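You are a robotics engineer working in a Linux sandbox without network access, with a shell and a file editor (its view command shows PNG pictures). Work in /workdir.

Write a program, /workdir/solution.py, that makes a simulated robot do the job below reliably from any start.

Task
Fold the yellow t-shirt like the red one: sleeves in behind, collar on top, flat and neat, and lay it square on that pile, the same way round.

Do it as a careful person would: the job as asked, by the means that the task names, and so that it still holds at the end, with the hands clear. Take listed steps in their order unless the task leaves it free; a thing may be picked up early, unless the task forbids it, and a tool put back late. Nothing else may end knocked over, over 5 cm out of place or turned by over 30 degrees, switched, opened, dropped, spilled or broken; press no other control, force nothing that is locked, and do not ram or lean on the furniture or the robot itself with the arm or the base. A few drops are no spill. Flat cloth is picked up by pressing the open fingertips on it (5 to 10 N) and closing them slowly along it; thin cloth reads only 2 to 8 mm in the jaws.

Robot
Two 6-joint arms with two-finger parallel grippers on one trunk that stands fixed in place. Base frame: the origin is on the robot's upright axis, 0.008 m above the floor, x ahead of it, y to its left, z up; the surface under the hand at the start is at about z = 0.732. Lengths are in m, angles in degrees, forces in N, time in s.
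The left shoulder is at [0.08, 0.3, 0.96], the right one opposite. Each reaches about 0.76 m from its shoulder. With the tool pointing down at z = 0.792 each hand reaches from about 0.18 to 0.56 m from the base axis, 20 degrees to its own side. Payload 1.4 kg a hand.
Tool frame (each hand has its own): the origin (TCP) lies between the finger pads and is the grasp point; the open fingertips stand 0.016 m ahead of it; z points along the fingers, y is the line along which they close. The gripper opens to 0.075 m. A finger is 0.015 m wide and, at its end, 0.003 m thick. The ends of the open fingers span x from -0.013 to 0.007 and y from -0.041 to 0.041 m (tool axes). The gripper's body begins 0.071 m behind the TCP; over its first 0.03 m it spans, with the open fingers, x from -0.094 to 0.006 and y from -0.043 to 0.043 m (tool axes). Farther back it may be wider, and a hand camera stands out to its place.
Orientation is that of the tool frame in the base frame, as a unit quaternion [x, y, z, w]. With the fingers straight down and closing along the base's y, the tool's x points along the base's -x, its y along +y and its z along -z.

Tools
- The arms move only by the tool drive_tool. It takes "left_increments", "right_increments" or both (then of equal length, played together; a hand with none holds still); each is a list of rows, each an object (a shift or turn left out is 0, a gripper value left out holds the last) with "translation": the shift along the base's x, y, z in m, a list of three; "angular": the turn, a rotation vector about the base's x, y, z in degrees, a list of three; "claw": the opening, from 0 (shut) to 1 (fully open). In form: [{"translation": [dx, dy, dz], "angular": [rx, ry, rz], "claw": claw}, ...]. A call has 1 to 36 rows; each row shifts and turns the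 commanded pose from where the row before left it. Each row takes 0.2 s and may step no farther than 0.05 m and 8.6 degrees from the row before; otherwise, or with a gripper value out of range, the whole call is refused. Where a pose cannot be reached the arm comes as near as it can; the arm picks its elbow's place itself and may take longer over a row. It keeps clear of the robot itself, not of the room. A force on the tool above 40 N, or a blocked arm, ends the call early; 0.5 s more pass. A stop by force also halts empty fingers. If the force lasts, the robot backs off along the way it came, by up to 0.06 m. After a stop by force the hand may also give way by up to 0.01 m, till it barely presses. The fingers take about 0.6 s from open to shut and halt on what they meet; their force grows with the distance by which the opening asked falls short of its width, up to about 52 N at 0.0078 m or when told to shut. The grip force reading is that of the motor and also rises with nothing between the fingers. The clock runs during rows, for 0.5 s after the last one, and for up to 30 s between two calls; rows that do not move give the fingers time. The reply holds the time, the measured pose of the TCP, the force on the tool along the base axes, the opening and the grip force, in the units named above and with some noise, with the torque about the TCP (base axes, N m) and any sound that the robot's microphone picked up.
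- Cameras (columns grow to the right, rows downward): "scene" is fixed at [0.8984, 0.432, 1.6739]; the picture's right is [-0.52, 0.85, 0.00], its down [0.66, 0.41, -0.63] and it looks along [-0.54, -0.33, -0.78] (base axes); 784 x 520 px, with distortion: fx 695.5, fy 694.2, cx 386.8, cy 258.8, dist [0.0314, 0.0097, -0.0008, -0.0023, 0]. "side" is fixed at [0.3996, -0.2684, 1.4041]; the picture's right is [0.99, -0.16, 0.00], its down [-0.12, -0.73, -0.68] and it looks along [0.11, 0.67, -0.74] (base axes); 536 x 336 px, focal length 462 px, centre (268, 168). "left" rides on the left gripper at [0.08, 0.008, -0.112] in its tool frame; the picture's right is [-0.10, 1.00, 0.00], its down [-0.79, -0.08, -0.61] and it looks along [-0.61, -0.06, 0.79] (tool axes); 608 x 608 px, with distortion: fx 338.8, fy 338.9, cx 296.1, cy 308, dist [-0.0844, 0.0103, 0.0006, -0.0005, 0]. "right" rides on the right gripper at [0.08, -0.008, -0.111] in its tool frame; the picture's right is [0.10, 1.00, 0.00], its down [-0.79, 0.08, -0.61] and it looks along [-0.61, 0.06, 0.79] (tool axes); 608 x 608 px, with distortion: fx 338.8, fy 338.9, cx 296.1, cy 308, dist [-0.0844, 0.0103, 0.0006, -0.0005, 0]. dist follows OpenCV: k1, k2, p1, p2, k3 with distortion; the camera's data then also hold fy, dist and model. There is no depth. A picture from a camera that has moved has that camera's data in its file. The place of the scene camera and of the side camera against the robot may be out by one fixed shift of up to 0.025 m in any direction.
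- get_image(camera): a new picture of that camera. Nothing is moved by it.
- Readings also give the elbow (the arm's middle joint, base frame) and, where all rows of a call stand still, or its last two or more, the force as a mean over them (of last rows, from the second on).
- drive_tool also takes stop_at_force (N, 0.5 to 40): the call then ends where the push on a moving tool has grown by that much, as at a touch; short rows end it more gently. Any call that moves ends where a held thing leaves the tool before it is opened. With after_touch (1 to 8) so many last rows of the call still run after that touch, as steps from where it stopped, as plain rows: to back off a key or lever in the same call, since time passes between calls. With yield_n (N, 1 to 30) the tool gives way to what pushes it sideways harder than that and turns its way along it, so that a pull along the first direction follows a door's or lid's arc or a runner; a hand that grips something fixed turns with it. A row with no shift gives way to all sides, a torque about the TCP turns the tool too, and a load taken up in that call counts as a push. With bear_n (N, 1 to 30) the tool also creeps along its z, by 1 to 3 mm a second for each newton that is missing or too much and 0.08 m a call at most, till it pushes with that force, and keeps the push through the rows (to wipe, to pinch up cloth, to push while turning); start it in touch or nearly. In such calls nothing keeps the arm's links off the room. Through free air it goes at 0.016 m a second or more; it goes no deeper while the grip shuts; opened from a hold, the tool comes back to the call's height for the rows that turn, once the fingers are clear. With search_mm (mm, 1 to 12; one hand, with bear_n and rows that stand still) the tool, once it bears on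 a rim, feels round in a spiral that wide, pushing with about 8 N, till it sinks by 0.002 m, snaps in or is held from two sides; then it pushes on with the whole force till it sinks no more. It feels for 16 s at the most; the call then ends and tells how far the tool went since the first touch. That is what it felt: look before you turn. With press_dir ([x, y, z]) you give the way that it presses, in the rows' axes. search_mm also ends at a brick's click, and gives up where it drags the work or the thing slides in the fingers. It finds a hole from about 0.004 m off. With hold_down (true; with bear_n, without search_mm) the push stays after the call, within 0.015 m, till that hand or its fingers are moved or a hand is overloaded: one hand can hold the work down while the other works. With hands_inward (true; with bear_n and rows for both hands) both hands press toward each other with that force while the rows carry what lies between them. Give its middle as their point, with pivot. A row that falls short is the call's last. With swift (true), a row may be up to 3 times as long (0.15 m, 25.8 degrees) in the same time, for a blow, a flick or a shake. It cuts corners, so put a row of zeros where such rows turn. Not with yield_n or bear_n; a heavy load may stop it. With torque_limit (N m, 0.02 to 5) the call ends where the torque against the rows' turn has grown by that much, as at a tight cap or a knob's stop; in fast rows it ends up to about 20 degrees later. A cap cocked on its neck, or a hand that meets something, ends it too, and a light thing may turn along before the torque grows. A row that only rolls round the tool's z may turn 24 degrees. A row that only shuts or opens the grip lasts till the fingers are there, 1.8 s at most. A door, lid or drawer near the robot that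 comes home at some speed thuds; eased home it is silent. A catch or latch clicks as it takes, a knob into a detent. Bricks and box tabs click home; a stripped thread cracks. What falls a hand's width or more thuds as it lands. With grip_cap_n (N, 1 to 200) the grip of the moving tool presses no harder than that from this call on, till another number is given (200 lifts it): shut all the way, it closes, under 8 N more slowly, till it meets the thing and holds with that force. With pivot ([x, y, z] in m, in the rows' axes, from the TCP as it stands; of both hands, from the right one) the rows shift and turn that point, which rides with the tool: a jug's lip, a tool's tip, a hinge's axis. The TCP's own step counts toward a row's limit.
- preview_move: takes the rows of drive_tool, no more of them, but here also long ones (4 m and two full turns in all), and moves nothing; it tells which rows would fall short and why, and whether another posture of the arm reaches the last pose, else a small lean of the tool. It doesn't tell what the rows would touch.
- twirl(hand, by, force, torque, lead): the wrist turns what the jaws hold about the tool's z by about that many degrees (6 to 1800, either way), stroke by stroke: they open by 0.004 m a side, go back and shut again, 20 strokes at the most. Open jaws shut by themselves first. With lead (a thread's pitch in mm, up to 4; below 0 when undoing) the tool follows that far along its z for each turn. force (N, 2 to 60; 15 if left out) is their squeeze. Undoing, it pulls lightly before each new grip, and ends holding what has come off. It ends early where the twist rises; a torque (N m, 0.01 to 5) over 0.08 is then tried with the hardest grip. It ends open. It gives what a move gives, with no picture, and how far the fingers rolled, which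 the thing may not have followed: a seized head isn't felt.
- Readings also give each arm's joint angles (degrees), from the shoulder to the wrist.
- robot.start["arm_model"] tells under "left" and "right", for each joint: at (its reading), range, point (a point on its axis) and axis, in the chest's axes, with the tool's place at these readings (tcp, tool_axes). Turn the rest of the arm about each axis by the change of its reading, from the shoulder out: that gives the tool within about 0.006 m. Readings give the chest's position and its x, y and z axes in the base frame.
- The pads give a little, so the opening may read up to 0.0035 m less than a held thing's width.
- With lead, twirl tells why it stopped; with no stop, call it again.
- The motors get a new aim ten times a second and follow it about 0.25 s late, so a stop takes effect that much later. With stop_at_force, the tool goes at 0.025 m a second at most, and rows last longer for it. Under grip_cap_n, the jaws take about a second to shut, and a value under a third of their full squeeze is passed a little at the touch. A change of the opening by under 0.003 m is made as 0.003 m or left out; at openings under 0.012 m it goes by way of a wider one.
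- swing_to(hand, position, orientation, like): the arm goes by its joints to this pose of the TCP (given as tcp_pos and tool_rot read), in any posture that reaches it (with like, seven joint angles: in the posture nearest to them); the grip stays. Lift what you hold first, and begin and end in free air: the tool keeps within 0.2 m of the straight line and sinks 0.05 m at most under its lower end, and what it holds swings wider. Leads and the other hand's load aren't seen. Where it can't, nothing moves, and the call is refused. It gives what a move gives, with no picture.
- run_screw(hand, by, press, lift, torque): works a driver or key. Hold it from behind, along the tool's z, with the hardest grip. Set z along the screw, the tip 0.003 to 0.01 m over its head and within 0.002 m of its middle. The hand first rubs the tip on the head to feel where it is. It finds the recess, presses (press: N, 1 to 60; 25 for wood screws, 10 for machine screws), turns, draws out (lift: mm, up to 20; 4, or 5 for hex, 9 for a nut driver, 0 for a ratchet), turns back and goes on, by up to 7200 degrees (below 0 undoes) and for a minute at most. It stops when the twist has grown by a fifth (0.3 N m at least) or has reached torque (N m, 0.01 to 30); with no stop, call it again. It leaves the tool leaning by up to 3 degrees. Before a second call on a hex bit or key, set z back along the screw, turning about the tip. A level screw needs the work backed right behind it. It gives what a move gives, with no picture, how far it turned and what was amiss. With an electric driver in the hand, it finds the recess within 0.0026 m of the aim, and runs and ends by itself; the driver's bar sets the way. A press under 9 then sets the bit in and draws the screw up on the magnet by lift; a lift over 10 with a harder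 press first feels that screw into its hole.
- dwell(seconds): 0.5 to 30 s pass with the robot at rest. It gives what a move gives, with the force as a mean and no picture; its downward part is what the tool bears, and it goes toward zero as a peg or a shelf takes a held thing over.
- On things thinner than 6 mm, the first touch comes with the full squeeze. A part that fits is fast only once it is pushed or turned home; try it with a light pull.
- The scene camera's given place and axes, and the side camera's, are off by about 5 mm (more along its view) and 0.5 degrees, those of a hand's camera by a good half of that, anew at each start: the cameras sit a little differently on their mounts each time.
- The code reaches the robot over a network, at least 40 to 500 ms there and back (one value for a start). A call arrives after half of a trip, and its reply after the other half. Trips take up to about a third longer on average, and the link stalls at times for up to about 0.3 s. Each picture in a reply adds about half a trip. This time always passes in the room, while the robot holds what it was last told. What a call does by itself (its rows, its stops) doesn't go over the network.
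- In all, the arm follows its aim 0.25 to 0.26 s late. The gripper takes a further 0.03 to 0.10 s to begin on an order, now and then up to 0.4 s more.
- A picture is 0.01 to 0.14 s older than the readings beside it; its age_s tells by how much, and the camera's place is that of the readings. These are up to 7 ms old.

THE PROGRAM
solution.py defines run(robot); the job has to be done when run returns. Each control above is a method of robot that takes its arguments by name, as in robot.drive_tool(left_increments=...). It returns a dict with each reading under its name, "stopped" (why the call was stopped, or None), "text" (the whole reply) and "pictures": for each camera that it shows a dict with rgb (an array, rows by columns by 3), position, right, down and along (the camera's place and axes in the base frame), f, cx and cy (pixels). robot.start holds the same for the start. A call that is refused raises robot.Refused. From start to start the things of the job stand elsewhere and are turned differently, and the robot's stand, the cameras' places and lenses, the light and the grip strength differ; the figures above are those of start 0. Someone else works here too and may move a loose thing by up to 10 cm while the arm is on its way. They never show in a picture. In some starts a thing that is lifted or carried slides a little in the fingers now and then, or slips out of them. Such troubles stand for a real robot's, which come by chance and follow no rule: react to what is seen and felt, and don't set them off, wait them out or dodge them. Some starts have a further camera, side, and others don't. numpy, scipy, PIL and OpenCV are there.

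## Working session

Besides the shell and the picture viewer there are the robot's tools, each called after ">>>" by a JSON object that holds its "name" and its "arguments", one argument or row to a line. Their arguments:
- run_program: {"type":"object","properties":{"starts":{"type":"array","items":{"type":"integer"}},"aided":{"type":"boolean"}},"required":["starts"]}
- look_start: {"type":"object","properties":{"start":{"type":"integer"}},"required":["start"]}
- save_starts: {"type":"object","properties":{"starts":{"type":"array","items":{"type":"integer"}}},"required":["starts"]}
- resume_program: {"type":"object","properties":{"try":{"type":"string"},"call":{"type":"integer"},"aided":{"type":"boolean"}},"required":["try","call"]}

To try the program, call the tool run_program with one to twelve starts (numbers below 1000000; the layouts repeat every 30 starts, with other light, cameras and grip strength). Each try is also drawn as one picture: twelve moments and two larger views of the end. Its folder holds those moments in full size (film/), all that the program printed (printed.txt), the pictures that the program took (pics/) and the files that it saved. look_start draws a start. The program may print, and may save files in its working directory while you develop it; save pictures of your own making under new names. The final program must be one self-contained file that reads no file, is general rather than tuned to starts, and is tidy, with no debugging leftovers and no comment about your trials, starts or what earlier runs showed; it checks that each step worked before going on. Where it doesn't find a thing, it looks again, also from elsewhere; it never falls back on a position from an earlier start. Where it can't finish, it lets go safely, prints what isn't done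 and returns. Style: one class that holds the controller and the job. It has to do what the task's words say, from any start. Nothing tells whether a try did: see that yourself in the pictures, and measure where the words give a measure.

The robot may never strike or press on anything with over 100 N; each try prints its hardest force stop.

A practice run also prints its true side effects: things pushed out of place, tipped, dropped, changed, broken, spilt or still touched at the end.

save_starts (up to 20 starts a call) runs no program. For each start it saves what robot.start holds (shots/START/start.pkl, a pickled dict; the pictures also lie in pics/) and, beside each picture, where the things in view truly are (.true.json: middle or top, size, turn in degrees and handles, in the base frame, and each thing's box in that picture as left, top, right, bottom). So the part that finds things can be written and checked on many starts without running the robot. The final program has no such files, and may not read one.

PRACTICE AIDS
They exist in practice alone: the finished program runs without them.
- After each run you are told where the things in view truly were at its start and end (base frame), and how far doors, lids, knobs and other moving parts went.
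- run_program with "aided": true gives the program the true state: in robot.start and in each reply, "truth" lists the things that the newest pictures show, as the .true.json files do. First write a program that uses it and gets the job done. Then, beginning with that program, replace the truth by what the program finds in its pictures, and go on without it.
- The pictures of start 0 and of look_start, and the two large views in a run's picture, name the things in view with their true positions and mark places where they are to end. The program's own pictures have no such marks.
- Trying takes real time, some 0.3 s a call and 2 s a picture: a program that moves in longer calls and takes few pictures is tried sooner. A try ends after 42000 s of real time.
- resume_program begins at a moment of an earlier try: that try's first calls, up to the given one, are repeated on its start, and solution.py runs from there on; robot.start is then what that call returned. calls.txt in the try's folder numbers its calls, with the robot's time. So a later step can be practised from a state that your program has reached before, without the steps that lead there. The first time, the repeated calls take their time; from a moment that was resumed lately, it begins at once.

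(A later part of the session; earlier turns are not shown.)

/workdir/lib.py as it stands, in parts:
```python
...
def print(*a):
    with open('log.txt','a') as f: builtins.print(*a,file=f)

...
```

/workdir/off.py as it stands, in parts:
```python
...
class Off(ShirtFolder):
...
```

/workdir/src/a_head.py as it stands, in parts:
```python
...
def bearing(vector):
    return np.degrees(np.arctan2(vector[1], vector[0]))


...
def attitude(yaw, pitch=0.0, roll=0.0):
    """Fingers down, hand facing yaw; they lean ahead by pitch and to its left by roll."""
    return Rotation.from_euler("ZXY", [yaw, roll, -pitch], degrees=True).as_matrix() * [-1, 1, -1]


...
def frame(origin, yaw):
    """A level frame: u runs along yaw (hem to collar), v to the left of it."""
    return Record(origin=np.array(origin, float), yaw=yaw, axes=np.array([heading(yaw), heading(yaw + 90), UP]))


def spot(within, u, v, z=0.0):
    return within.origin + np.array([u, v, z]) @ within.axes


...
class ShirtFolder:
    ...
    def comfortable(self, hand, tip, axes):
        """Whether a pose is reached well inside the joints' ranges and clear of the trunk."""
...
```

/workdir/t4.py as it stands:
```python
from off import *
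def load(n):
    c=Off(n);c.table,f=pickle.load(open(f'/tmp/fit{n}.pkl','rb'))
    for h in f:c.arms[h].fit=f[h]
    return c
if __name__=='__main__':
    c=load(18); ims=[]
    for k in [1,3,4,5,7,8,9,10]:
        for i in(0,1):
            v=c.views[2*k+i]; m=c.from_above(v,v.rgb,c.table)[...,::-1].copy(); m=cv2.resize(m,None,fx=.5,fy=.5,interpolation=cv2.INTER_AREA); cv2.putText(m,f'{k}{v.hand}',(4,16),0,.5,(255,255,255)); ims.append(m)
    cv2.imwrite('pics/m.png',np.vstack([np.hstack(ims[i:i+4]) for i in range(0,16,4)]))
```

```bash
cd /workdir && cat src/b_1vision.py src/b_2hands.py
```

```text
    # -------------------------------------------------------------- finding things

    def patch(self, views, colour, height):
        """Map mask of the largest patch of a colour that lies so high above the table."""
        votes = 0
        for view in views:
            masks = self.colours(view)
            vote = getattr(masks, colour).astype(np.float32) - masks.table
            slant = 1 + ((MAP_X - view.place[0]) ** 2 + (MAP_Y - view.place[1]) ** 2) / (view.place[2] - self.table) ** 2
            votes = votes + self.from_above(view, vote, self.table + height) / slant ** 2
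        mask = cv2.morphologyEx((votes > 0.02).astype(np.uint8), cv2.MORPH_OPEN, np.ones((3, 3)))
        outlines = cv2.findContours(mask, cv2.RETR_EXTERNAL, cv2.CHAIN_APPROX_NONE)[0]
        mask[:] = 0
        return cv2.drawContours(mask, [max(outlines, key=cv2.contourArea)], 0, 1, -1) if outlines else mask

    def rim(self, mask):
        return self.places(np.argwhere(mask > cv2.erode(mask, np.ones((3, 3)))))

    @staticmethod
    def on_map(image, points):
        """An image's values at places of the map."""
        cells = ([MAP_X[0, 0], MAP_Y[0, 0]] - points[:, :2]) / CELL
        return map_coordinates(image.astype(np.float32), cells.T, order=1, mode="nearest")

    def measure_shirt(self, mask):
        """The open shirt's frame, from the middle of its hem, and its measures."""
        points = self.places(np.argwhere(mask))
        centre = points.mean(0)

        def symmetry(yaw):
            across = heading(yaw + 90)
            return self.on_map(mask, points[::7] - 2 * np.outer((points[::7] - centre) @ across, across)).mean()

        yaw = max(np.arange(-90, 90, 3), key=symmetry)
        yaw = max(yaw + np.arange(-2, 2.1, 0.25), key=symmetry)
        u, v = local(frame(centre, yaw), points)
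        if u[np.abs(v).argmax()] < 0:
            yaw, u, v = wrap(yaw + 180), -u, -v
        hem = np.percentile(u, 0.2)
        u, v = u - hem, np.abs(v)
        half = np.percentile(v[u < 0.3 * u.max()], 99.5)
        cuff = np.array([[u[i], v[i]] for i in (np.argmax(v - u - (v < half + 0.02)), np.argmax(v + 0.3 * u))])
        return frame(centre + hem * heading(yaw), yaw), Record(length=u.max(), half=half, cuff=cuff,
                                                               symmetry=symmetry(yaw))

    def follow(self, shirt, known, mask):
        """The frame in which a known part of the outline, (u, v), best fits a mask, and the misfit."""
        edge = mask > cv2.erode(mask, np.ones((3, 3)))
        away = np.minimum(cv2.distanceTransform((~edge).astype(np.uint8), cv2.DIST_L2, 5) * CELL, 0.012)
        found = []
        for yaw in shirt.yaw + np.arange(-40, 41, 2):
            cells = np.round(-known.T @ frame(shirt.origin, yaw).axes[:2, :2] / CELL).astype(int)
            corner = cells.min(0)
            stencil = np.zeros(cells.max(0) - corner + 1, np.float32)
            np.add.at(stencil, tuple((cells - corner).T), 1 / len(cells))
            misfit, _, at, _ = cv2.minMaxLoc(cv2.matchTemplate(away, stencil, cv2.TM_CCORR))
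            found.append((misfit, *self.places(np.array([at[::-1] - corner]))[0, :2], yaw))
        start = np.array(min(found)[1:])

        def misfit(values):
            guess = frame([*values[:2], self.table], values[2])
            return self.on_map(away, guess.origin + known.T @ guess.axes[:2]).mean()

        best = minimize(misfit, start, method="Nelder-Mead",
                        options={"initial_simplex": start + np.eye(4, 3) * [CELL, CELL, 1], "maxiter": 50})
        return frame([*best.x[:2], self.table], best.x[2]), best.fun

    @staticmethod
    def box(points, yaw):
        """The tightest rectangle round points, turned within 45 degrees of yaw: middle frame and size."""
        centre, _, angle = cv2.minAreaRect(points[:, :2].astype(np.float32))
        middle = frame([*centre, points[0, 2]], yaw + (angle - yaw + 45) % 90 - 45)
        return middle, np.ptp(local(middle, points), axis=1)

    def measure_pile(self, views):
        """The top shirt's middle frame and size, or None where it isn't seen whole."""
        mask = self.patch(views, "red", PILE_RIM)
        if mask.sum() * CELL ** 2 < 0.008:
            return None
        points = self.places(np.argwhere(cv2.fillConvexPoly(mask, cv2.convexHull(cv2.findNonZero(mask)), 1)))
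        middle, size = self.box(points, 0)
        red = np.max([self.on_map(self.from_above(view, self.colours(view).red.astype(np.float32),
                                                  self.table + PILE_RIM), points) for view in views], 0)
        # The print lies away from the collar, and the shoulders leave the corners beside it empty.
        to_collar = np.average(points, 0, red) + middle.origin - 2 * points.mean(0)
        middle, size = self.box(points, bearing(to_collar))
        middle.size, middle.whole = size, len(points) * CELL ** 2 > 0.87 * size.prod() and size[0] > size[1] > 0.8 * size[0]
        return middle

    # -------------------------------------------------------------- handling cloth

    def survey(self, height=0.004):
        self.views = self.look()
        self.cloth = self.patch(self.views, "yellow", height)
        return self.places(np.argwhere(self.cloth))

    def plan_grip(self, hand, edge, inward, bite, ends, pitches=range(-20, 46, 5), liked=0, gap=0.016, facing=None):
        """The best way to pinch an edge and take it to each (place, turn of the hand) of ends; or None."""
        inner = edge + bite * heading(inward)
        outer = edge - gap * heading(inward)
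        facing = bearing(edge - self.arms[hand].point[0]) / 2 if facing is None else facing
        yaw = facing + min(wrap(inward + 90 - facing), wrap(inward - 90 - facing), key=abs)
        best = None
        for pitch in sorted(pitches, key=lambda p: abs(p - liked)):
            cost, attitudes = abs(pitch - liked), [(yaw, pitch, 0)]
            if best and cost >= best.cost:
                break
            if not all(self.comfortable(hand, at, attitude(yaw, pitch))
                       for at in (inner, (inner + outer) / 2, inner + 0.04 * UP)):
                continue
            for place, spin in ends:
                leans = sorted((1.5 * abs(p - pitch) + 1.2 * abs(r), p, r) for p in pitches for r in range(-30, 31, 10))
                lean = next((lean for lean in leans if self.comfortable(hand, place, attitude(yaw + spin, *lean[1:]))), None)
                if lean is None:
                    return best
                cost += lean[0]
                attitudes.append((yaw + spin, *lean[1:]))
            if not best or cost < best.cost:
                best = Record(hand=hand, inner=inner, inward=heading(inward), width=bite + gap,
                              attitudes=np.array(attitudes, float), cost=cost)
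        return best

    def pinch(self, grips, roll=0):
        """One finger stands on the cloth while the other sweeps its edge up against it."""
        wide, shut = {}, {}
        for grip in grips:
            yaw, pitch, _ = grip.attitudes[0]
            grip.attitudes[0, 2] = roll * np.sign(heading(yaw + 90) @ grip.inward)
            axes = attitude(*grip.attitudes[0])
            shut[grip.hand] = grip.inner + (0.009 * abs(axes[2, 0]) + 0.003 * abs(axes[2, 1]) + self.o.dz) * UP
            across = axes[:, 1] * np.sign(axes[:, 1] @ grip.inward) * [-1, -1, 1]
            wide[grip.hand] = pose(shut[grip.hand] + grip.width / 2 * across, axes, grip.width)
        for hand in SIDE.keys() - wide.keys():
            self.step_aside(hand)
        above = [{hand: pose(at.tip + z * UP, self.within_reach(hand, at.tip + z * UP, at.axes), at.width, rows=3)
                  for hand, at in wide.items()} for z in (0.07, 0.032)]
        if not (self.travel(above[0]) and self.move({hand: [at] for hand, at in above[1].items()})):
            return False
        self.seen("hover", *wide)
        paths = {}
        for hand, at in wide.items():
            off = (above[1][hand].tip - self.true_pose(hand).tip) * [1, 1, 0]
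            low = shut[hand] + off
            paths[hand] = [pose(at.tip + off + 0.008 * UP, at.axes, at.width, rows=2),
                           pose(at.tip + off, at.axes, at.width, self.o.press, rows=3),
                           pose(low, at.axes, 0, self.o.press, rows=6), pose(low, at.axes, 0, rows=3),
                           pose(low + 0.018 * UP, at.axes, 0, rows=2)]
        if "down" in self.show:
            self.move({hand: path[:2] for hand, path in paths.items()})
            paths = {hand: path[2:] for hand, path in paths.items()}
            self.seen("down", *wide)
        done = self.move(paths)
        self.seen("shut", *wide)
        return done

    def fold_over(self, grips, ends, height, drop):
        """Carries pinched edges in an arc to their ends, and lays them down there."""
        paths = {}
        for grip, end in zip(grips, ends):
            start = self.arms[grip.hand].goal.tip
            ahead = heading(bearing(end - start))
            paths[grip.hand] = path = []
            for angle in np.linspace(0, np.pi, 9)[1:]:
                share = (1 - np.cos(angle)) / 2
                axes = attitude(*grip.attitudes[0] + min(1, 1.3 * share) * (grip.attitudes[-1] - grip.attitudes[0]))
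                tip = start + share * (end + drop * UP - start)
                tip[2] += (self.table + height - tip[2]) * np.sin(angle)
                path.append(pose(tip, self.within_reach(grip.hand, tip, axes), 0))
            grip.ahead = ahead
        done = self.move(paths, step=0.03)
        self.seen("over", *SIDE)
        return self.let_go({grip.hand: grip.ahead for grip in grips}) and done

    def within_reach(self, hand, tip, axes):
        """These tool axes, leant as little as it takes for the arm to reach tip."""
        across = heading(bearing(tip - self.arms[hand].point[0]) - 90)
        for lean in sorted(range(-32, 61, 4), key=abs):
            leant = turn(np.radians(lean) * across) @ axes
            if self.comfortable(hand, tip, leant):
                return leant
        return axes

    def let_go(self, ways):
        """Opens while moving on, so that the trailing finger strokes the pinched edge flat."""
        paths = {}
        for hand, ahead in ways.items():
            at = self.arms[hand].goal
            tips = [at.tip + far * ahead + high * UP for far, high in ((0.01, 0), (self.o.sweep, 0.004), (self.o.sweep, 0.06))]
            paths[hand] = [pose(tip, self.within_reach(hand, tip, at.axes), 0.024, rows=2) for tip in tips]
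        return self.move(paths)
```

```bash
cd /workdir && cat src/b_3job.py src/dev.py exp.py g.py s.py ed.py
```

```text
    # --------------------------------------------------------------------- the job

    def turn_in(self, side, edge, home, slant, bite, line, spare, height, drop):
        """Turns the edge now at (u, v), which lies at home in the open shirt, over a line; v counts outward."""
        u, v = home[0] + bite * np.sin(np.radians(slant)), home[1] - bite * np.cos(np.radians(slant))
        end = spot(self.shirt, u, side * (2 * line - v + spare))
        last = end - side * 0.02 * self.shirt.axes[1] + 0.02 * UP
        grips = [self.plan_grip(hand, spot(self.shirt, edge[0], side * edge[1]), self.shirt.yaw - side * (90 - slant),
                                bite, [(last, -2 * side * slant)]) for hand in SIDE]
        grip = min(filter(None, grips), key=lambda grip: grip.cost - 6 * SIDE[grip.hand] * side, default=None)
        self.note("plan", grip and (grip.hand, grip.attitudes.round().tolist()), edge, home)
        if grip is None:
            return
        known = local(self.shirt, self.rim(self.cloth))
        if self.pinch([grip]):
            self.fold_over([grip], [end], height * (v - line), drop)
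        self.survey()
        self.shirt, misfit = self.follow(self.shirt, known[:, side * known[1] < line - 0.03], self.cloth)
        self.note("follow", self.shirt.origin, self.shirt.yaw, misfit)

    def outmost(self, side, along):
        """The outline's corner (u, v) that lies farthest out on a side, u counting by along."""
        u, v = local(self.shirt, self.rim(self.cloth))
        best = np.argmax(side * v + along * u)
        return np.array([u[best], side * v[best]])

    def fold_side(self, side):
        o = self.o
        lower, upper = self.cut.cuff
        if o.hem_u:
            self.turn_in(side, self.outmost(side, -1) + [o.hem_u, 0], (o.hem_u, self.cut.half), 0, o.bite, o.hline, 0.012, 0.9, 0.012)
            self.top("hem")
        along = (1 - o.t) * (lower - upper)
        self.turn_in(side, self.outmost(side, 0.3) + along, upper + along, o.slant, o.sbite, o.line, 0.022, o.height, o.drop)
        self.top("sleeve")

    def fold_in_half(self):
        o = self.o
        u, v = local(self.shirt, self.places(np.argwhere(self.cloth)))
        grips, ends = [], []
        drag = np.clip(spot(self.shirt, 0.3, 0)[0] - 0.41, 0, 0.16) * o.drag
        for hand, side in SIDE.items():
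            across = side * ((side * v[u < 0.04]).max() - o.inset)
            edge = spot(self.shirt, u[np.abs(v - across) < 0.01].min(), across)
            inward = self.shirt.yaw - side * o.hslant
            at = local(self.shirt, edge + o.hbite * heading(inward))
            ends.append(spot(self.shirt, self.cut.length - o.short - at[0] - drag, at[1]))
            grips.append(self.plan_grip(hand, edge, inward, o.hbite, [(ends[-1] + 0.02 * self.shirt.axes[0] + 0.03 * UP,
                                                                    2 * side * o.hslant)], range(20, 46, 5), 25, facing=-90 * side))
        self.note("plan", [grip and grip.attitudes.round().tolist() for grip in grips], drag)
        if all(grips) and self.pinch(grips):
            if drag:
                paths = {}
                for grip in grips:
                    back = np.clip(min(g.inner[0] for g in grips) - 0.225, 0, drag)
                    rise = np.interp(drag - back, [0, 0.01, 0.03, 0.06, 0.105, 0.14], [0.02, 0.04, 0.08, 0.125, 0.18, 0.22])
                    tips = [grip.inner - back * self.shirt.axes[0] + z * UP for z in (min(rise, 0.04), rise)]
                    paths[grip.hand] = [pose(tip, self.within_reach(grip.hand, tip, attitude(*grip.attitudes[0])), 0) for tip in tips]
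                self.move(paths, step=0.02)
                self.seen("drag", "scene")
            self.fold_over(grips, ends, o.hheight, 0.03)
        self.survey(0.012)
        self.top("half")
        u, v = local(self.shirt, self.places(np.argwhere(self.cloth)))
        self.note("HALF drag", drag, "got", self.cut.length - u.max(), self.box(self.places(np.argwhere(self.cloth)), self.shirt.yaw)[1])

    def find_pile(self):
        views = []
        for swing in (-25, 25):
            yaw = bearing(self.pile.origin - self.arms["right"].point[0]) + swing
            for x in np.arange(0.0, 0.3, 0.02):
                tip = self.pile.origin + (x - 0.14) * heading(yaw) + 0.25 * UP
                axes = attitude(yaw, np.interp(x, [0, 0.14], [8, -10]))
                if self.comfortable("right", tip, axes):
                    break
            else:
                continue
            self.travel({"right": pose(tip, axes, OPEN)})
            self.rest()
            views.append(self.picture("right"))
        return views

    def carry(self):
        o = self.o
        packet, size = self.box(self.places(np.argwhere(self.cloth)), self.shirt.yaw)
        u, v = local(packet, self.rim(self.cloth))
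        middle = v[np.abs(u) < 0.04]
        width = np.ptp(middle)
        pile = self.pile
        spin = wrap(pile.yaw - packet.yaw)
        end = spot(pile, 0.003, width / 2 - o.cbite, 0.055)
        grip = self.plan_grip("right", spot(packet, 0, middle.min()), packet.yaw + 90, o.cbite, [(end, spin)], gap=0.014)
        self.note("plan", grip and grip.attitudes.round().tolist(), size, width)
        if not self.pinch([grip], o.groll):
            return
        yaw, pitch, _ = grip.attitudes[0]
        hang = width - o.cbite
        path = [(grip.inner + 0.06 * UP + 0.015 * packet.axes[1], attitude(yaw, pitch, 10)),
                (grip.inner + hang * UP + 0.03 * packet.axes[1], attitude(yaw, pitch)),
                (grip.inner + (hang + 0.07) * UP - 0.05 * packet.axes[1], attitude(yaw, pitch))]
        go = lambda path, w=0: self.move({"right": [pose(tip, self.within_reach("right", tip, axes), w) for tip, axes in path]}, step=0.028)
        go(path)
        self.seen("hang", "scene", "left")
        path = [(spot(pile, 0, -0.02, hang + 0.07), attitude(yaw + spin, pitch)),
                (spot(pile, 0, -width / 2 - 0.025, hang + 0.06), attitude(yaw + spin, pitch)),
                (spot(pile, 0, -width / 2 - 0.02, hang + 0.035), attitude(yaw + spin, pitch))]
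        for far, high, lean in ((-0.13, 0.85, 0.4), (-0.08, 0.55, 0.8), (-0.035, 0.25, 1), (0, 0, 1)):
            path.append((end + far * pile.axes[1] + high * (hang - 0.02) * UP, attitude(yaw + spin, pitch, -o.eroll * lean)))
        go(path)
        self.seen("laid", "scene", "right")
        self.let_go({"right": pile.axes[1]})
        self.move({"right": [pose(self.arms["right"].goal.tip + 0.05 * UP, self.arms["right"].goal.axes, 0.03)]})



import os, re, time, pickle, builtins
class Dev(ShirtFolder):
    def __init__(s,robot):
        s.t0=time.time(); s.truth={}; s.n=int(re.findall(r'start(\d+)',os.getcwd())[0]); s.k=0
        s.upd(robot.start); np.set_printoptions(suppress=True,precision=4,linewidth=200)
        super().__init__(robot)
    def upd(s,r):
        for t in r.get('truth') or []: s.truth[t['name']]=t
    def note(s,*a):
        with open('log.txt','a') as f: builtins.print(*a,file=f)
    def move(s,paths,*a,**k):
        ok=super().move(paths,*a,**k); r=s.reading
        import sys
        s.note('%s t=%.1f real=%.0f'%(sys._getframe(1).f_code.co_name,r['t'],time.time()-s.t0),'' if ok else 'FAIL '+str(r['stopped'])+str([v for k,v in r.items() if 'out of reach' in k]))
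        for h in paths:
            p=s.true_pose(h);g=paths[h][-1]
            s.note('   ',h[0],(p.tip-s.table*UP).round(4),'err',((p.tip-g.tip)*1000).round(1),np.degrees(turn_between(g.axes,p.axes)).round(1),'F',r[h+'_force'],'w',r[h+'_grip_width'],r[h+'_finger_force'],'q',np.degrees(s.joints(h)).round().astype(int))
        return ok
    def picture(s,h):
        real=s.robot
        class Tap:
            def get_image(_,**k):
                r=real.get_image(**k); s.upd(r); return r
        s.robot=Tap()
        try: return super().picture(h)
        finally: s.robot=real
    def snap(s,tag,*cams,top=0.005):
        s.k+=1
        for c in cams:
            if c.startswith('top'):
                v=s.picture(c[3:]); X,Y=np.meshgrid(np.arange(0.8,0.1,-.001),np.arange(0.5,-0.7,-.001),indexing='ij')
                a,b=s.project(v,np.stack([X,Y,X*0+s.table+top],-1)); im=cv2.remap(v.rgb,a.astype('f'),b.astype('f'),cv2.INTER_CUBIC)
            elif c in SIDE: im=s.picture(c).rgb
            else:
                try: r=s.robot.get_image(camera=c)
                except s.robot.Refused: continue
                s.upd(r); im=r['pictures'][c]['rgb']
            cv2.imwrite(f'{tag}_{c}.jpg',im[...,::-1])
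        y=s.truth.get('yellow t-shirt')
        if y: s.note('SNAP',tag,y['own_corners'],y['neck'],'top %.3f'%(y['top_z']-s.table),y['lies_open'])
    def true_shirt(s):
        y=s.truth['yellow t-shirt']; c=np.array(y['own_corners']); o=(c[0]+c[1])/2; ang=bearing(np.array(y['neck'])-o); o[2]=s.table
        return (lambda u,v,z=0:o+u*heading(ang)+v*heading(ang+90)+z*UP),ang
    def corner(s,i):
        c=np.array(s.truth['yellow t-shirt']['own_corners'][i]); c[2]=s.table; return c
    def seen(s,tag,*cams):
        if tag in s.show: s.snap('%02d%s'%(s.k,tag),*cams)
    show=()
    def top(s,tag,F=None,z=0.008,views=None,half=(0.24,0.2)):
        s.k+=1
        if F is None: F=frame(s.places(np.argwhere(s.cloth)).mean(0),s.shirt.yaw)
        U,V=np.meshgrid(np.arange(half[0],-half[0],-.001),np.arange(half[1],-half[1],-.001),indexing='ij');P=F.origin+U[...,None]*F.axes[0]+V[...,None]*F.axes[1];P[...,2]=s.table+z
        o=[cv2.remap(v.rgb,*[a.astype('f') for a in s.project(v,P)],cv2.INTER_CUBIC) for v in views or s.views]
        cv2.imwrite('T%02d%s.jpg'%(s.k,tag),max(o,key=lambda i:(i[30:-30,70:-70].max(2)>70).sum())[...,::-1])
        y=s.truth.get('yellow t-shirt')
        if y: s.note('TOP',tag,'top %.3f'%(y['top_z']-s.table),y['lies_open'],local(s.shirt,np.array(y['own_corners']+[y['neck']])).T.round(3).tolist())
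BASE=dict(dz=0,press=0.5,sweep=0.035,t=0.88,slant=0,bite=0.015,sbite=0.017,line=0.085,hline=0.082,height=0.92,drop=0.02,hem_u=0.03,
          inset=0.022,hslant=20,hbite=0.018,short=0.015,hheight=0.13,drag=1,cbite=0.035,groll=0,eroll=35)
V=[{},dict(hem_u=0.015,cbite=0.022),dict(hem_u=0.06,cbite=0.05),dict(hem_u=0.1,groll=20),dict(slant=-15,t=1,sbite=0.022,groll=20,cbite=0.05),dict(slant=15,t=0.1,hem_u=0),
   dict(hline=0.074,eroll=0),dict(press=2,groll=35,hslant=40),dict(press=0,dz=0.001,hslant=0,cbite=0.025,eroll=0),dict(bite=0.010,sbite=0.012,hbite=0.013,hem_u=0.045),dict(drop=0.035,hem_u=0.045,sweep=0.025,groll=10),dict(t=0.95,height=0.75,hem_u=0.045,inset=0.03,cbite=0.045)]
def run(robot):
    c=Dev(robot); c.o=Record(**{**BASE,**V[c.n//30%12]}); c.show=('shut','over','hang','laid')+('down',)*(c.n<60)
    c.pile=c.measure_pile(c.calibrate()); pv=c.find_pile(); c.pile=c.measure_pile(pv); r=c.truth['folded red t-shirt']
    c.note('PILE',local(c.pile,np.array(r['centre'])),c.pile.yaw-r['yaw']-90,c.pile.size,'true table',r['centre'][2]-0.0312)
    c.survey(); c.shirt,c.cut=c.measure_shirt(c.cloth)
    for side in(-1,1): c.fold_side(side)
    c.fold_in_half(); c.carry()
    c.top('end',c.pile,0.05,c.find_pile(),(0.18,0.15))
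import sys,glob,re,cv2,numpy as np,os
# g.py prefix cols height pattern[:index] ... : grid over all runs of a prefix
pre,cols,h=sys.argv[1],int(sys.argv[2]),int(sys.argv[3]); ims=[]
pre,*only=pre.split(',')
for d in sorted(glob.glob(f'runs/{pre}_*'),key=lambda d:int(re.findall(r'start(\d+)',d)[0])):
    n=re.findall(r'start(\d+)',d)[0]
    if only and n not in only: continue
    for p in sys.argv[4:]:
        p,*i=p.split(':'); F=sorted(glob.glob(f'{d}/{p}'))
        if i: F=[F[int(i[0])]] if -len(F)<=int(i[0])<len(F) else [None]
        for f in F:
            m=cv2.imread(f) if f else np.zeros((480,400,3),np.uint8); m=cv2.resize(m,(int(m.shape[1]*h/m.shape[0]),h),interpolation=cv2.INTER_AREA); t=n+' '+os.path.basename(f or '')[:-4]
            cv2.putText(m,t,(4,14),0,0.45,(0,0,0),3);cv2.putText(m,t,(4,14),0,0.45,(255,255,255),1); ims.append(m)
rows=[np.hstack(ims[i:i+cols]) for i in range(0,len(ims),cols)];W=max(r.shape[1] for r in rows)
cv2.imwrite('pics/m.png',np.vstack([np.pad(r,((0,0),(0,W-r.shape[1]),(0,0))) for r in rows]))
import sys,glob,re
for d in sorted(glob.glob(f'runs/{sys.argv[1]}_*'),key=lambda d:int(re.findall(r'start(\d+)',d)[0])):
    t=open(d+'/log.txt').read()
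    w=['/'.join('%.1f'%(1000*float(x)) for x in re.findall(r' w ([\d.]+)',m)) for m in re.findall(r'\npinch[^\n]*((?:\n   [^\n]*)+)',t) if all(float(x)>8 for x in re.findall(r' w [\d.]+ ([\d.]+)',m))]
    print(d[14:],'w',*w,'top',*[x[2:].lstrip('0') for x in re.findall(r'TOP \w+ top ([\d.]+)',t)],*[x[:110] for x in re.findall(r'\w+ t=\S+ real=\d+ FAIL[^\n]*|plan None',t)],*[x for k in sys.argv[2:] for x in re.findall(k+r'[^\n]*',t)])
def edit(f,*pairs):
    s=open(f).read()
    for a,b in zip(pairs[::2],pairs[1::2]):
        assert s.count(a)==1,(s.count(a),a)
        s=s.replace(a,b)
    open(f,'w').write(s)
def method(f,name,new):
    import re
    s=open(f).read(); a=s.index('    def '+name+'('); m=re.search(r'\n(    def |    @|    # ---)',s[a+5:]); b=a+5+m.start()+1 if m else len(s)
    open(f,'w').write(s[:a]+(new.strip('\n')+'\n\n' if new else '')+s[b:])
```

View /workdir/start0/pics/000_scene.png

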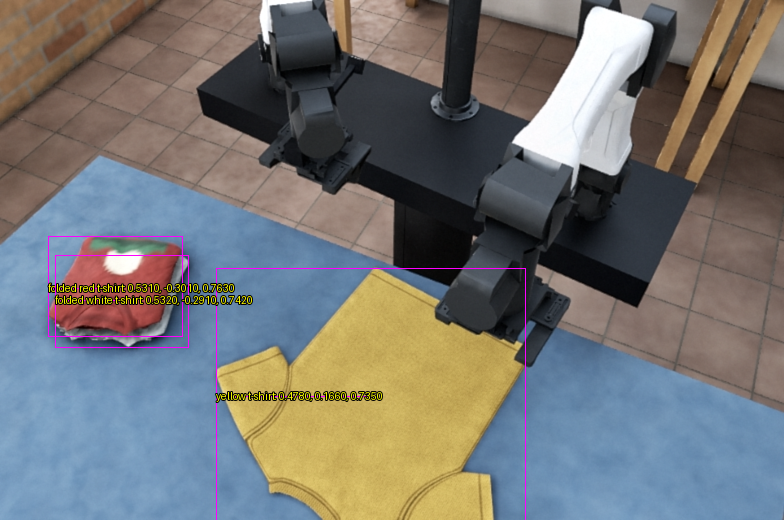

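```bash
cd /workdir && python3 g.py 012 8 240 'T*sleeve*:-1' 'T*half*' 'T*end*' '*hang_scene*' && python3 s.py 012 PILE HALF && cat shots/0/pics/*scene*.true.json | head -80
```

```text
16 w 0.0 1.5 0.0 1.1 2.2/2.2 4.4 top 8 28 26 35 41 92 PILE [0.002  0.0007] 2.158184051513672 [0.1891 0.177 ] true table 0.7398 HALF drag 0.13225618501718367 got 0.11663472399644531 [0.2048 0.2158]
46 w 0.0 1.3 1.1 1.8/2.6 2.0 top 9 24 24 36 44 88 PILE [0.0006 0.0014] 2.8698959350585938 [0.1896 0.178 ] true table 0.7348 HALF drag 0.1370342998692357 got 0.10881070187511038 [0.2112 0.2499]
76 w 2.2 6.1 top 25 29 27 27 40 74 PILE [0.0011 0.0022] 2.5288543701171875 [0.1877 0.1769] true table 0.7398 HALF drag 0.1321036428365447 got 0.11607318827054286 [0.2034 0.3275]
106 w 0.0 2.0 0.0 2.4/1.4 1.7 top 8 34 34 34 45 79 PILE [ 0.0062 -0.0009] 0.2869071960449219 [0.1942 0.1798] true table 0.7328 HALF drag 0.1332137045270722 got 0.11181709262518696 [0.2159 0.3675]
136 w 0.0 1.7 0.0 1.0 2.6/3.6 6.2 top 9 22 22 31 36 82 PILE [0.0012 0.0006] 2.3268356323242188 [0.1878 0.1774] true table 0.7468 HALF drag 0.13752852713986868 got 0.12116626446466572 [0.204 0.222]
166 w 2.0 2.2 2.8/2.5 3.1 top 44 43 39 101 PILE [0.001  0.0009] 2.3268356323242188 [0.1882 0.1778] true table 0.7318 HALF drag 0.1328937417884803 got 0.12491395491516694 [0.1953 0.2428]
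196 w 1.5 0.0 1.9 4.2/2.7 4.2 top 8 21 20 34 38 87 PILE [0.0019 0.0001] 2.0273590087890625 [0.1879 0.1787] true table 0.7428 HALF drag 0.1320547742933605 got 0.11025538200844343 [0.2017 0.203 ]
226 w 0.0 1.4 2.4 3.1 top 8 33 33 34 41 82 PILE [0.0011 0.0012] 2.5288543701171875 [0.1877 0.1765] true table 0.7388 HALF drag 0.1311774831522517 got 0.12005632041240699 [0.2015 0.3298]
256 w 0.0 1.9 0.0 1.1/0.0 top 7 28 28 28 28 100 pinch t=164.5 real=554 FAIL stopped in row 16 (right hand): the held thing left the tool; the commanded pose i PILE [0.0006 0.0016] 2.8698959350585938 [0.1896 0.1784] true table 0.7378 HALF drag 0.13451957609324577 got 0.011573043025849994 [0.3992 0.3292]
286 w 0.0 0.0 1.9/1.5 2.5 top 8 10 10 10 35 85 carry t=239.4 real=1073 FAIL None['row 2 (row 2: joint 4 at its end (1 is at the shoulder); short by 0.027 m a PILE [0.0018 0.0017] 2.326824188232422 [0.189  0.1786] true table 0.7308 HALF drag 0.13278050585644513 got 0.11573875813436241 [0.2037 0.469 ]
316 w 0.0 2.0 1.2 2.3/2.6 6.7 top 8 29 28 33 41 92 PILE [ 0.0019 -0.0001] 1.5376968383789062 [0.1881 0.1795] true table 0.7418 HALF drag 0.13406798241413148 got 0.11467753837339395 [0.208 0.198]
346 w 1.6 0.0 0.0 1.9/2.7 5.4 top 8 23 23 23 47 74 PILE [0.0014 0.0004] 2.3268394470214844 [0.1874 0.177 ] true table 0.7458 HALF drag 0.1345365464477663 got 0.11716313360078445 [0.203 0.331]
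{"time_s": 0.0, "things": [{"name": "yellow t-shirt", "centre": [0.478, 0.166, 0.735], "corners": [[0.268, 0.023, 0.734], [0.571, -0.067, 0.735], [0.587, 0.393, 0.735], [0.278, 0.324, 0.735]], "top_z": 0.741, "own_corners": [[0.268, 0.023, 0.734], [0.278, 0.324, 0.735], [0.587, 0.393, 0.735], [0.571, -0.067, 0.735]], "lies_open": 1.0, "neck": [0.658, 0.161, 0.734], "box": [216, 268, 525, 523]}, {"name": "folded red t-shirt", "centre": [0.531, -0.301, 0.763], "size": [0.18, 0.199, 0.02], "yaw": -64.0, "tilt": 0, "foot_top_z": [0.753, 0.773], "box": [48, 236, 182, 336]}, {"name": "folded white t-shirt", "centre": [0.532, -0.291, 0.742], "size": [0.18, 0.199, 0.02], "yaw": -66.0, "tilt": 0, "foot_top_z": [0.73, 0.755], "box": [55, 255, 188, 347]}]}
```

View /workdir/pics/m.png

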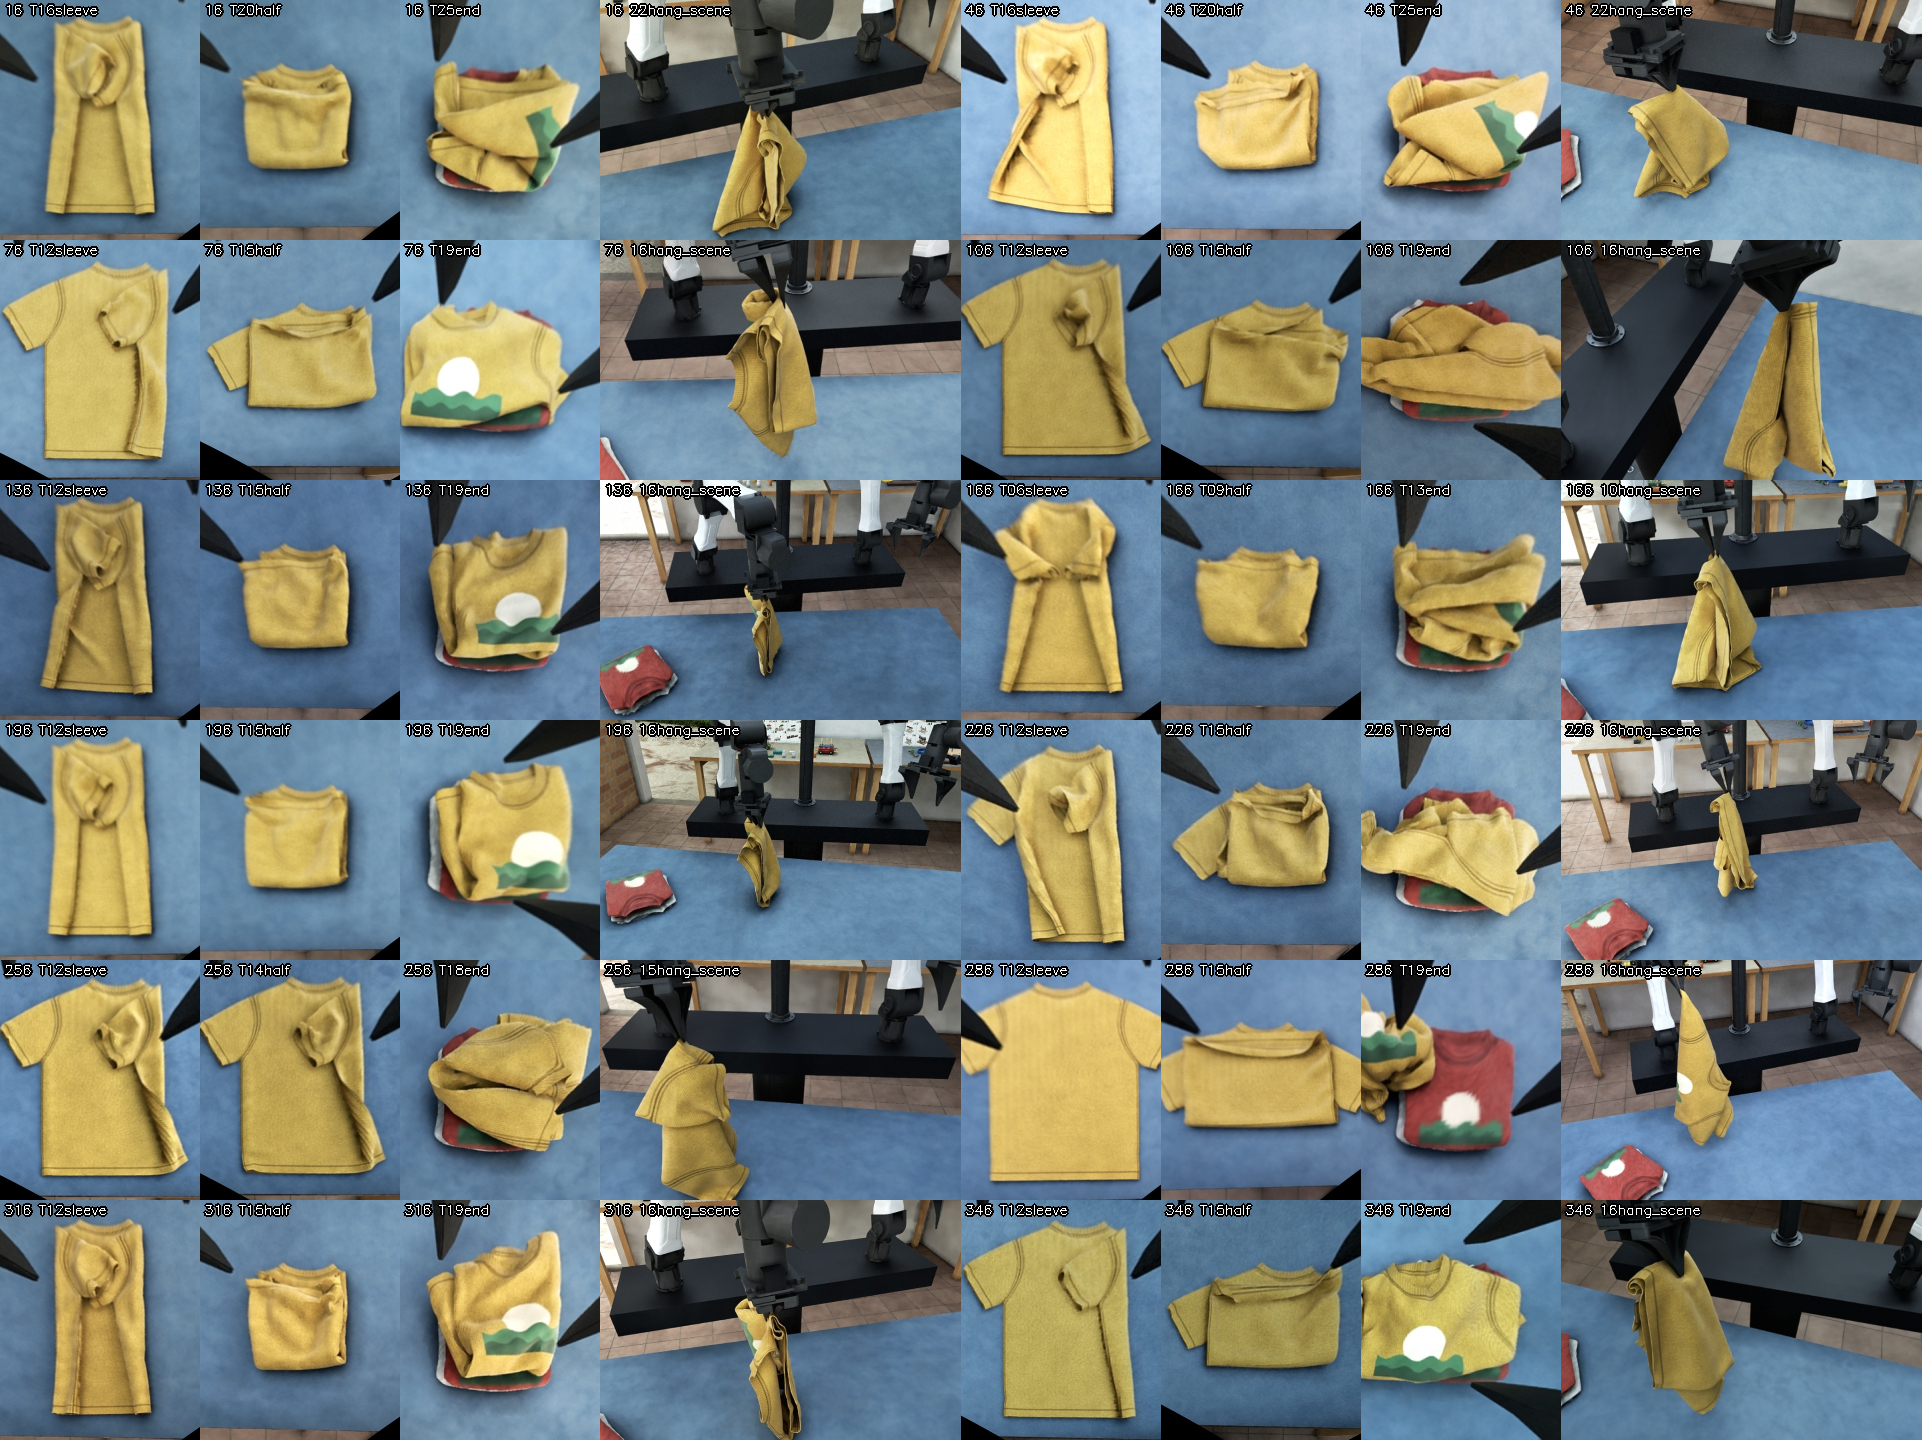

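```bash
cd /workdir && cat off.py t6.py && ls runs/012_*start196* && tail -32 runs/012_*start196*/calls.txt | cut -c1-110; nproc
```

```text
import pickle,glob,sys,time,re
exec(''.join(open(f).read() for f in ['src/a_head.py']+sorted(glob.glob('src/b_*.py'))))
np.set_printoptions(suppress=True,precision=4,linewidth=200)
class Off(ShirtFolder):
    def note(s,*a): pass
    def __init__(s,n):
        d=s.d=pickle.load(open(f'runs/009_start{n}/data.pkl','rb'))
        super().__init__(Record(start=d['start'])); s.views=[]
        for h,shot,r in d['views']:
            s.reading=r; s.robot.get_image=lambda camera:{'pictures':{h:shot}}; s.views.append(s.picture(h))
        s.truth=d['truth']; s.zt=s.truth['folded red t-shirt']['centre'][2]-0.0312
        y=s.truth['yellow t-shirt']; c=np.array(y['own_corners']); s.o=(c[0]+c[1])/2; s.ang=bearing(np.array(y['neck'])-s.o)
STARTS=[0,2,3,5,6,7,8,11,12,15,16,18]
half=np.array([(0,0),(0,.15),(.235,.15),(.215,.19),(.305,.235),(.365,.128),(.4,.055),(.385,0)])
poly=np.vstack([half,half[::-1]*[1,-1]])
T=np.vstack([np.linspace(a,b,int(np.linalg.norm(a-b)*2000)+1) for a,b in zip(poly,poly[1:])])
from scipy.spatial import cKDTree
tree=cKDTree(T)
def shirt_err(c,views):
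    P=[]
    for v in views:
        k=c.colours(v); y=c.from_above(v,k.yellow.astype('f'),c.table+0.003)>0.5; t=c.from_above(v,k.table.astype('f'),c.table+0.003)>0.5
        y=y.astype(np.uint8); e=(y>cv2.erode(y,np.ones((3,3))))&(cv2.dilate(t.astype(np.uint8),np.ones((7,7)))>0)
        P.append(c.places(np.argwhere(e)))
    P=(np.vstack(P)-c.o)@np.array([heading(c.ang),heading(c.ang+90)]).T
    x=np.zeros(3)
    for i in range(60):
        R=np.array([[np.cos(x[2]),-np.sin(x[2])],[np.sin(x[2]),np.cos(x[2])]]);Q=(P-[.2,0]-x[:2])@R+[.2,0]
        d,j=tree.query(Q);k=d<max(0.008,0.04-i*.001);E=(Q-T[j])[k];L=Q[k]-Q[k].mean(0)
        x+=1.5*np.r_[E.mean(0),(L[:,0]*E[:,1]-L[:,1]*E[:,0]).sum()/(L**2).sum()]
    return np.r_[x[:2]*1000,np.degrees(x[2])].round(1)
from t4 import *
for n in STARTS:
    c=load(n);p=c.measure_pile([c.views[2*k+i] for k in[1,3,4,5,7,8,9,10] for i in(0,1)]);r=c.truth['folded red t-shirt']
    print(n,(local(p,np.array(r['centre']))*1000).round(),round(p.yaw-r['yaw']-90,1),p.size.round(3),p.whole)
import json
for n in range(20):
    c=Off(0);tr=[t for f in glob.glob(f'shots/{n}/pics/*.true.json') for t in (lambda j:j if isinstance(j,list) else j.get('things',j.get('truth')))(json.load(open(f)))]
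    y=[t for t in tr if t['name'].startswith('yellow')][0];k=np.array(y['own_corners']);o=(k[0]+k[1])/2;c.table=o[2]=o[2]-.003;c.shirt=frame(o,bearing(np.array(y['neck'])-o));t=time.time();out=[]
    for e,sl in():
        for side in(-1,1):
            g,_=c.plan_side(side,e,sl,.018,.085,0);out.append(g and '%s %3d>%3d/%3d'%(g.hand[0],g.attitudes[0,1],*g.attitudes[1,1:]) or '     --      ')
    for sl in(0,20,40):
      for h,s in SIDE.items():
        g=c.plan_grip(h,spot(c.shirt,0,s*.065),c.shirt.yaw-s*sl,.018,[(spot(c.shirt,.3,s*.065,.03),2*s*sl)],range(20,46,5),25,facing=-90*s);out.append(g and '%d>%d/%d'%(g.attitudes[0,1],*g.attitudes[1,1:]) or '--')
    print('%2d'%n,' | '.join(out),'%.1f'%(time.time()-t))
00shut_right.jpg
01over_left.jpg
01over_right.jpg
03shut_right.jpg
04over_left.jpg
04over_right.jpg
06shut_left.jpg
07over_left.jpg
07over_right.jpg
09shut_left.jpg
10over_left.jpg
10over_right.jpg
12shut_left.jpg
12shut_right.jpg
13over_left.jpg
13over_right.jpg
15shut_right.jpg
16hang_left.jpg
16hang_scene.jpg
17laid_right.jpg
17laid_scene.jpg
T03hem.jpg
T06sleeve.jpg
T09hem.jpg
T12sleeve.jpg
T15half.jpg
T19end.jpg
calls.txt
film
film.png
log.txt
pics
printed.txt
solution.py
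106 140.7 s drive_tool
107 144.5 s drive_tool
108 144.6 s get_image
109 144.7 s get_image
110 147.1 s drive_tool
111 150.8 s drive_tool
112 151.0 s get_image
113 151.1 s get_image
114 152.9 s drive_tool
115 155.7 s drive_tool
116 156.8 s dwell
117 156.8 s get_image
118 156.9 s get_image
119 158.4 s drive_tool
120 160.8 s drive_tool
121 161.9 s drive_tool
122 166.3 s drive_tool
123 166.3 s get_image
124 169.0 s drive_tool
125 169.0 s get_image
126 169.1 s get_image
127 175.9 s drive_tool
128 175.9 s get_image
129 176.0 s get_image
130 177.8 s drive_tool
131 178.8 s drive_tool
132 181.8 s drive_tool
133 182.9 s dwell
134 182.9 s get_image
135 185.1 s drive_tool
136 186.2 s dwell
137 186.2 s get_image
2
```

```bash
cd /workdir && cat > t7.py <<'E'
from off import *
import json
c=Off(0);c.table=0.735
L=[]
for n in range(20):
    tr=[t for f in glob.glob(f'shots/{n}/pics/*.true.json') for t in json.load(open(f))['things']]
    y=[t for t in tr if t['name'].startswith('yellow')][0];k=np.array(y['own_corners']);o=(k[0]+k[1])/2;o[2]=c.table
    r=[t for t in tr if 'red' in t['name']]
    L.append((frame(o,bearing(np.array(y['neck'])-o)),frame([*r[0]['centre'][:2],c.table],r[0]['yaw']+90) if r else None))
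if __name__=='__main__':
  for n,(s,p) in enumerate(L):
    drag=np.clip(spot(s,.3,0)[0]-.42,0,.16);pk=frame(spot(s,.3-drag,0),s.yaw)
    a=[max([r for r in range(0,80,5) if all(c.comfortable('right',spot(pk,0,v,0.02),attitude(pk.yaw,b,r)) for v in(-.12,-.03))],default=-1) for b in(-20,-10,0,10,20)]
    b=p and [max([r for r in range(0,80,5) if all(c.comfortable('right',spot(p,0,v,0.06),attitude(p.yaw,b,-r)) for v in(.11,.03))],default=-1) for b in(-20,-10,0,10,20)]
    print(n,s.origin[:2].round(2),round(s.yaw),a,p and (p.origin[:2].round(2),p.yaw),b)
E
python3 t7.py; python3 - <<'E'
import pickle,numpy as np
np.set_printoptions(suppress=True,precision=3)
s=pickle.load(open('/workdir/shots/0/start.pkl','rb'))
for k,v in s['arm_model']['right'].items(): print(k,np.array(v).tolist())
E
```

```text
0 [0.27 0.17] -2 [75, 75, 75, 75, 75] (array([ 0.53, -0.3 ]), 26.0) [-1, 50, 75, 75, 75]
1 [0.24 0.03] 3 [60, 75, 75, 75, 75] (array([ 0.32, -0.45]), -2.0) [55, 65, 75, 75, 75]
2 [0.24 0.07] 3 [65, 75, 75, 75, 75] (array([ 0.55, -0.32]), -26.0) [-1, -1, -1, -1, 5]
3 [0.24 0.08] -11 [75, 75, 75, 75, 70] (array([ 0.35, -0.38]), 3.0) [45, 60, 65, 75, 75]
4 [0.22 0.01] 9 [-1, 70, 75, 75, 75] (array([ 0.39, -0.37]), -24.0) [5, 20, 35, 45, 55]
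5 [0.21 0.08] 11 [-1, 70, 75, 75, 75] (array([ 0.39, -0.38]), 32.0) [75, 75, 70, 50, 40]
6 [ 0.27 -0.05] -13 [70, 75, 75, 75, 70] (array([ 0.34, -0.51]), -32.0) [10, 35, 50, 60, 70]
7 [0.29 0.14] -14 [75, 75, 75, 70, 65] (array([ 0.51, -0.3 ]), 42.0) [70, 75, 75, 75, 75]
8 [ 0.24 -0.05] -19 [75, 75, 75, 75, 70] (array([ 0.43, -0.51]), 29.0) [75, 75, 75, 70, 65]
9 [0.21 0.13] -11 [75, 75, 75, 75, 65] (array([ 0.4 , -0.37]), -1.0) [20, 45, 55, 65, 75]
10 [ 0.28 -0.01] -2 [65, 75, 75, 75, 75] (array([ 0.5 , -0.45]), 34.0) [75, 75, 75, 75, 70]
11 [ 0.29 -0.08] -1 [50, 70, 75, 75, 75] (array([ 0.37, -0.48]), 30.0) [75, 75, 55, 45, 25]
12 [0.19 0.01] 3 [55, 75, 75, 75, 75] (array([ 0.27, -0.34]), -5.0) [45, 55, 60, 40, 20]
13 [0.2  0.09] 1 [75, 75, 75, 75, 75] (array([ 0.49, -0.32]), -26.0) [-1, -1, 0, 15, 25]
14 [0.27 0.02] 6 [50, 75, 75, 75, 75] (array([ 0.46, -0.34]), 19.0) [30, 55, 70, 75, 75]
15 [ 0.31 -0.  ] 6 [-1, 65, 75, 75, 75] (array([ 0.35, -0.41]), -25.0) [15, 30, 45, 55, 60]
16 [0.25 0.01] -3 [70, 75, 75, 75, 75] (array([ 0.46, -0.49]), 34.0) [75, 75, 75, 70, 65]
17 [0.26 0.1 ] -9 [75, 75, 75, 75, 70] (array([ 0.42, -0.32]), 15.0) [30, 50, 65, 75, 75]
18 [0.18 0.1 ] 5 [-1, 75, 75, 75, 75] (array([ 0.27, -0.37]), 3.0) [60, 65, 50, 35, 20]
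19 [ 0.26 -0.01] -4 [70, 75, 75, 75, 75] (array([ 0.41, -0.45]), 16.0) [65, 75, 75, 75, 75]
at [45.83, 20.45, 0.0, 88.26, 71.04, 90.37, 45.64]
range [[-148.0, 173.0], [-88.0, 118.0], [0.0, 0.0], [2.0, 175.0], [-88.0, 88.0], [2.0, 178.0], [-118.0, 118.0]]
point [[0.06, -0.3, -0.0409], [0.0739, -0.2856, 0.0], [0.0739, -0.2856, 0.0], [0.1382, -0.2195, 0.2474], [0.3133, -0.0392, 0.2256], [0.3411, -0.0107, 0.1518], [0.3138, -0.0391, 0.1163]]
axis [[0.0, 0.0, 1.0], [-0.7172, 0.6968, 0.0], [0.0, 0.0, 0.0], [-0.7172, 0.6968, 0.0], [-0.7172, 0.6968, 0.0], [-0.6968, -0.7172, -0.0042], [0.0076, -0.0015, -1.0]]
slides [False, False, False, False, False, False, False]
tcp [0.2708, -0.0394, -0.015]
tool_axes [[-1.0, -0.0032, -0.0076], [-0.0032, 1.0, -0.0015], [0.0076, -0.0015, -1.0]]
```

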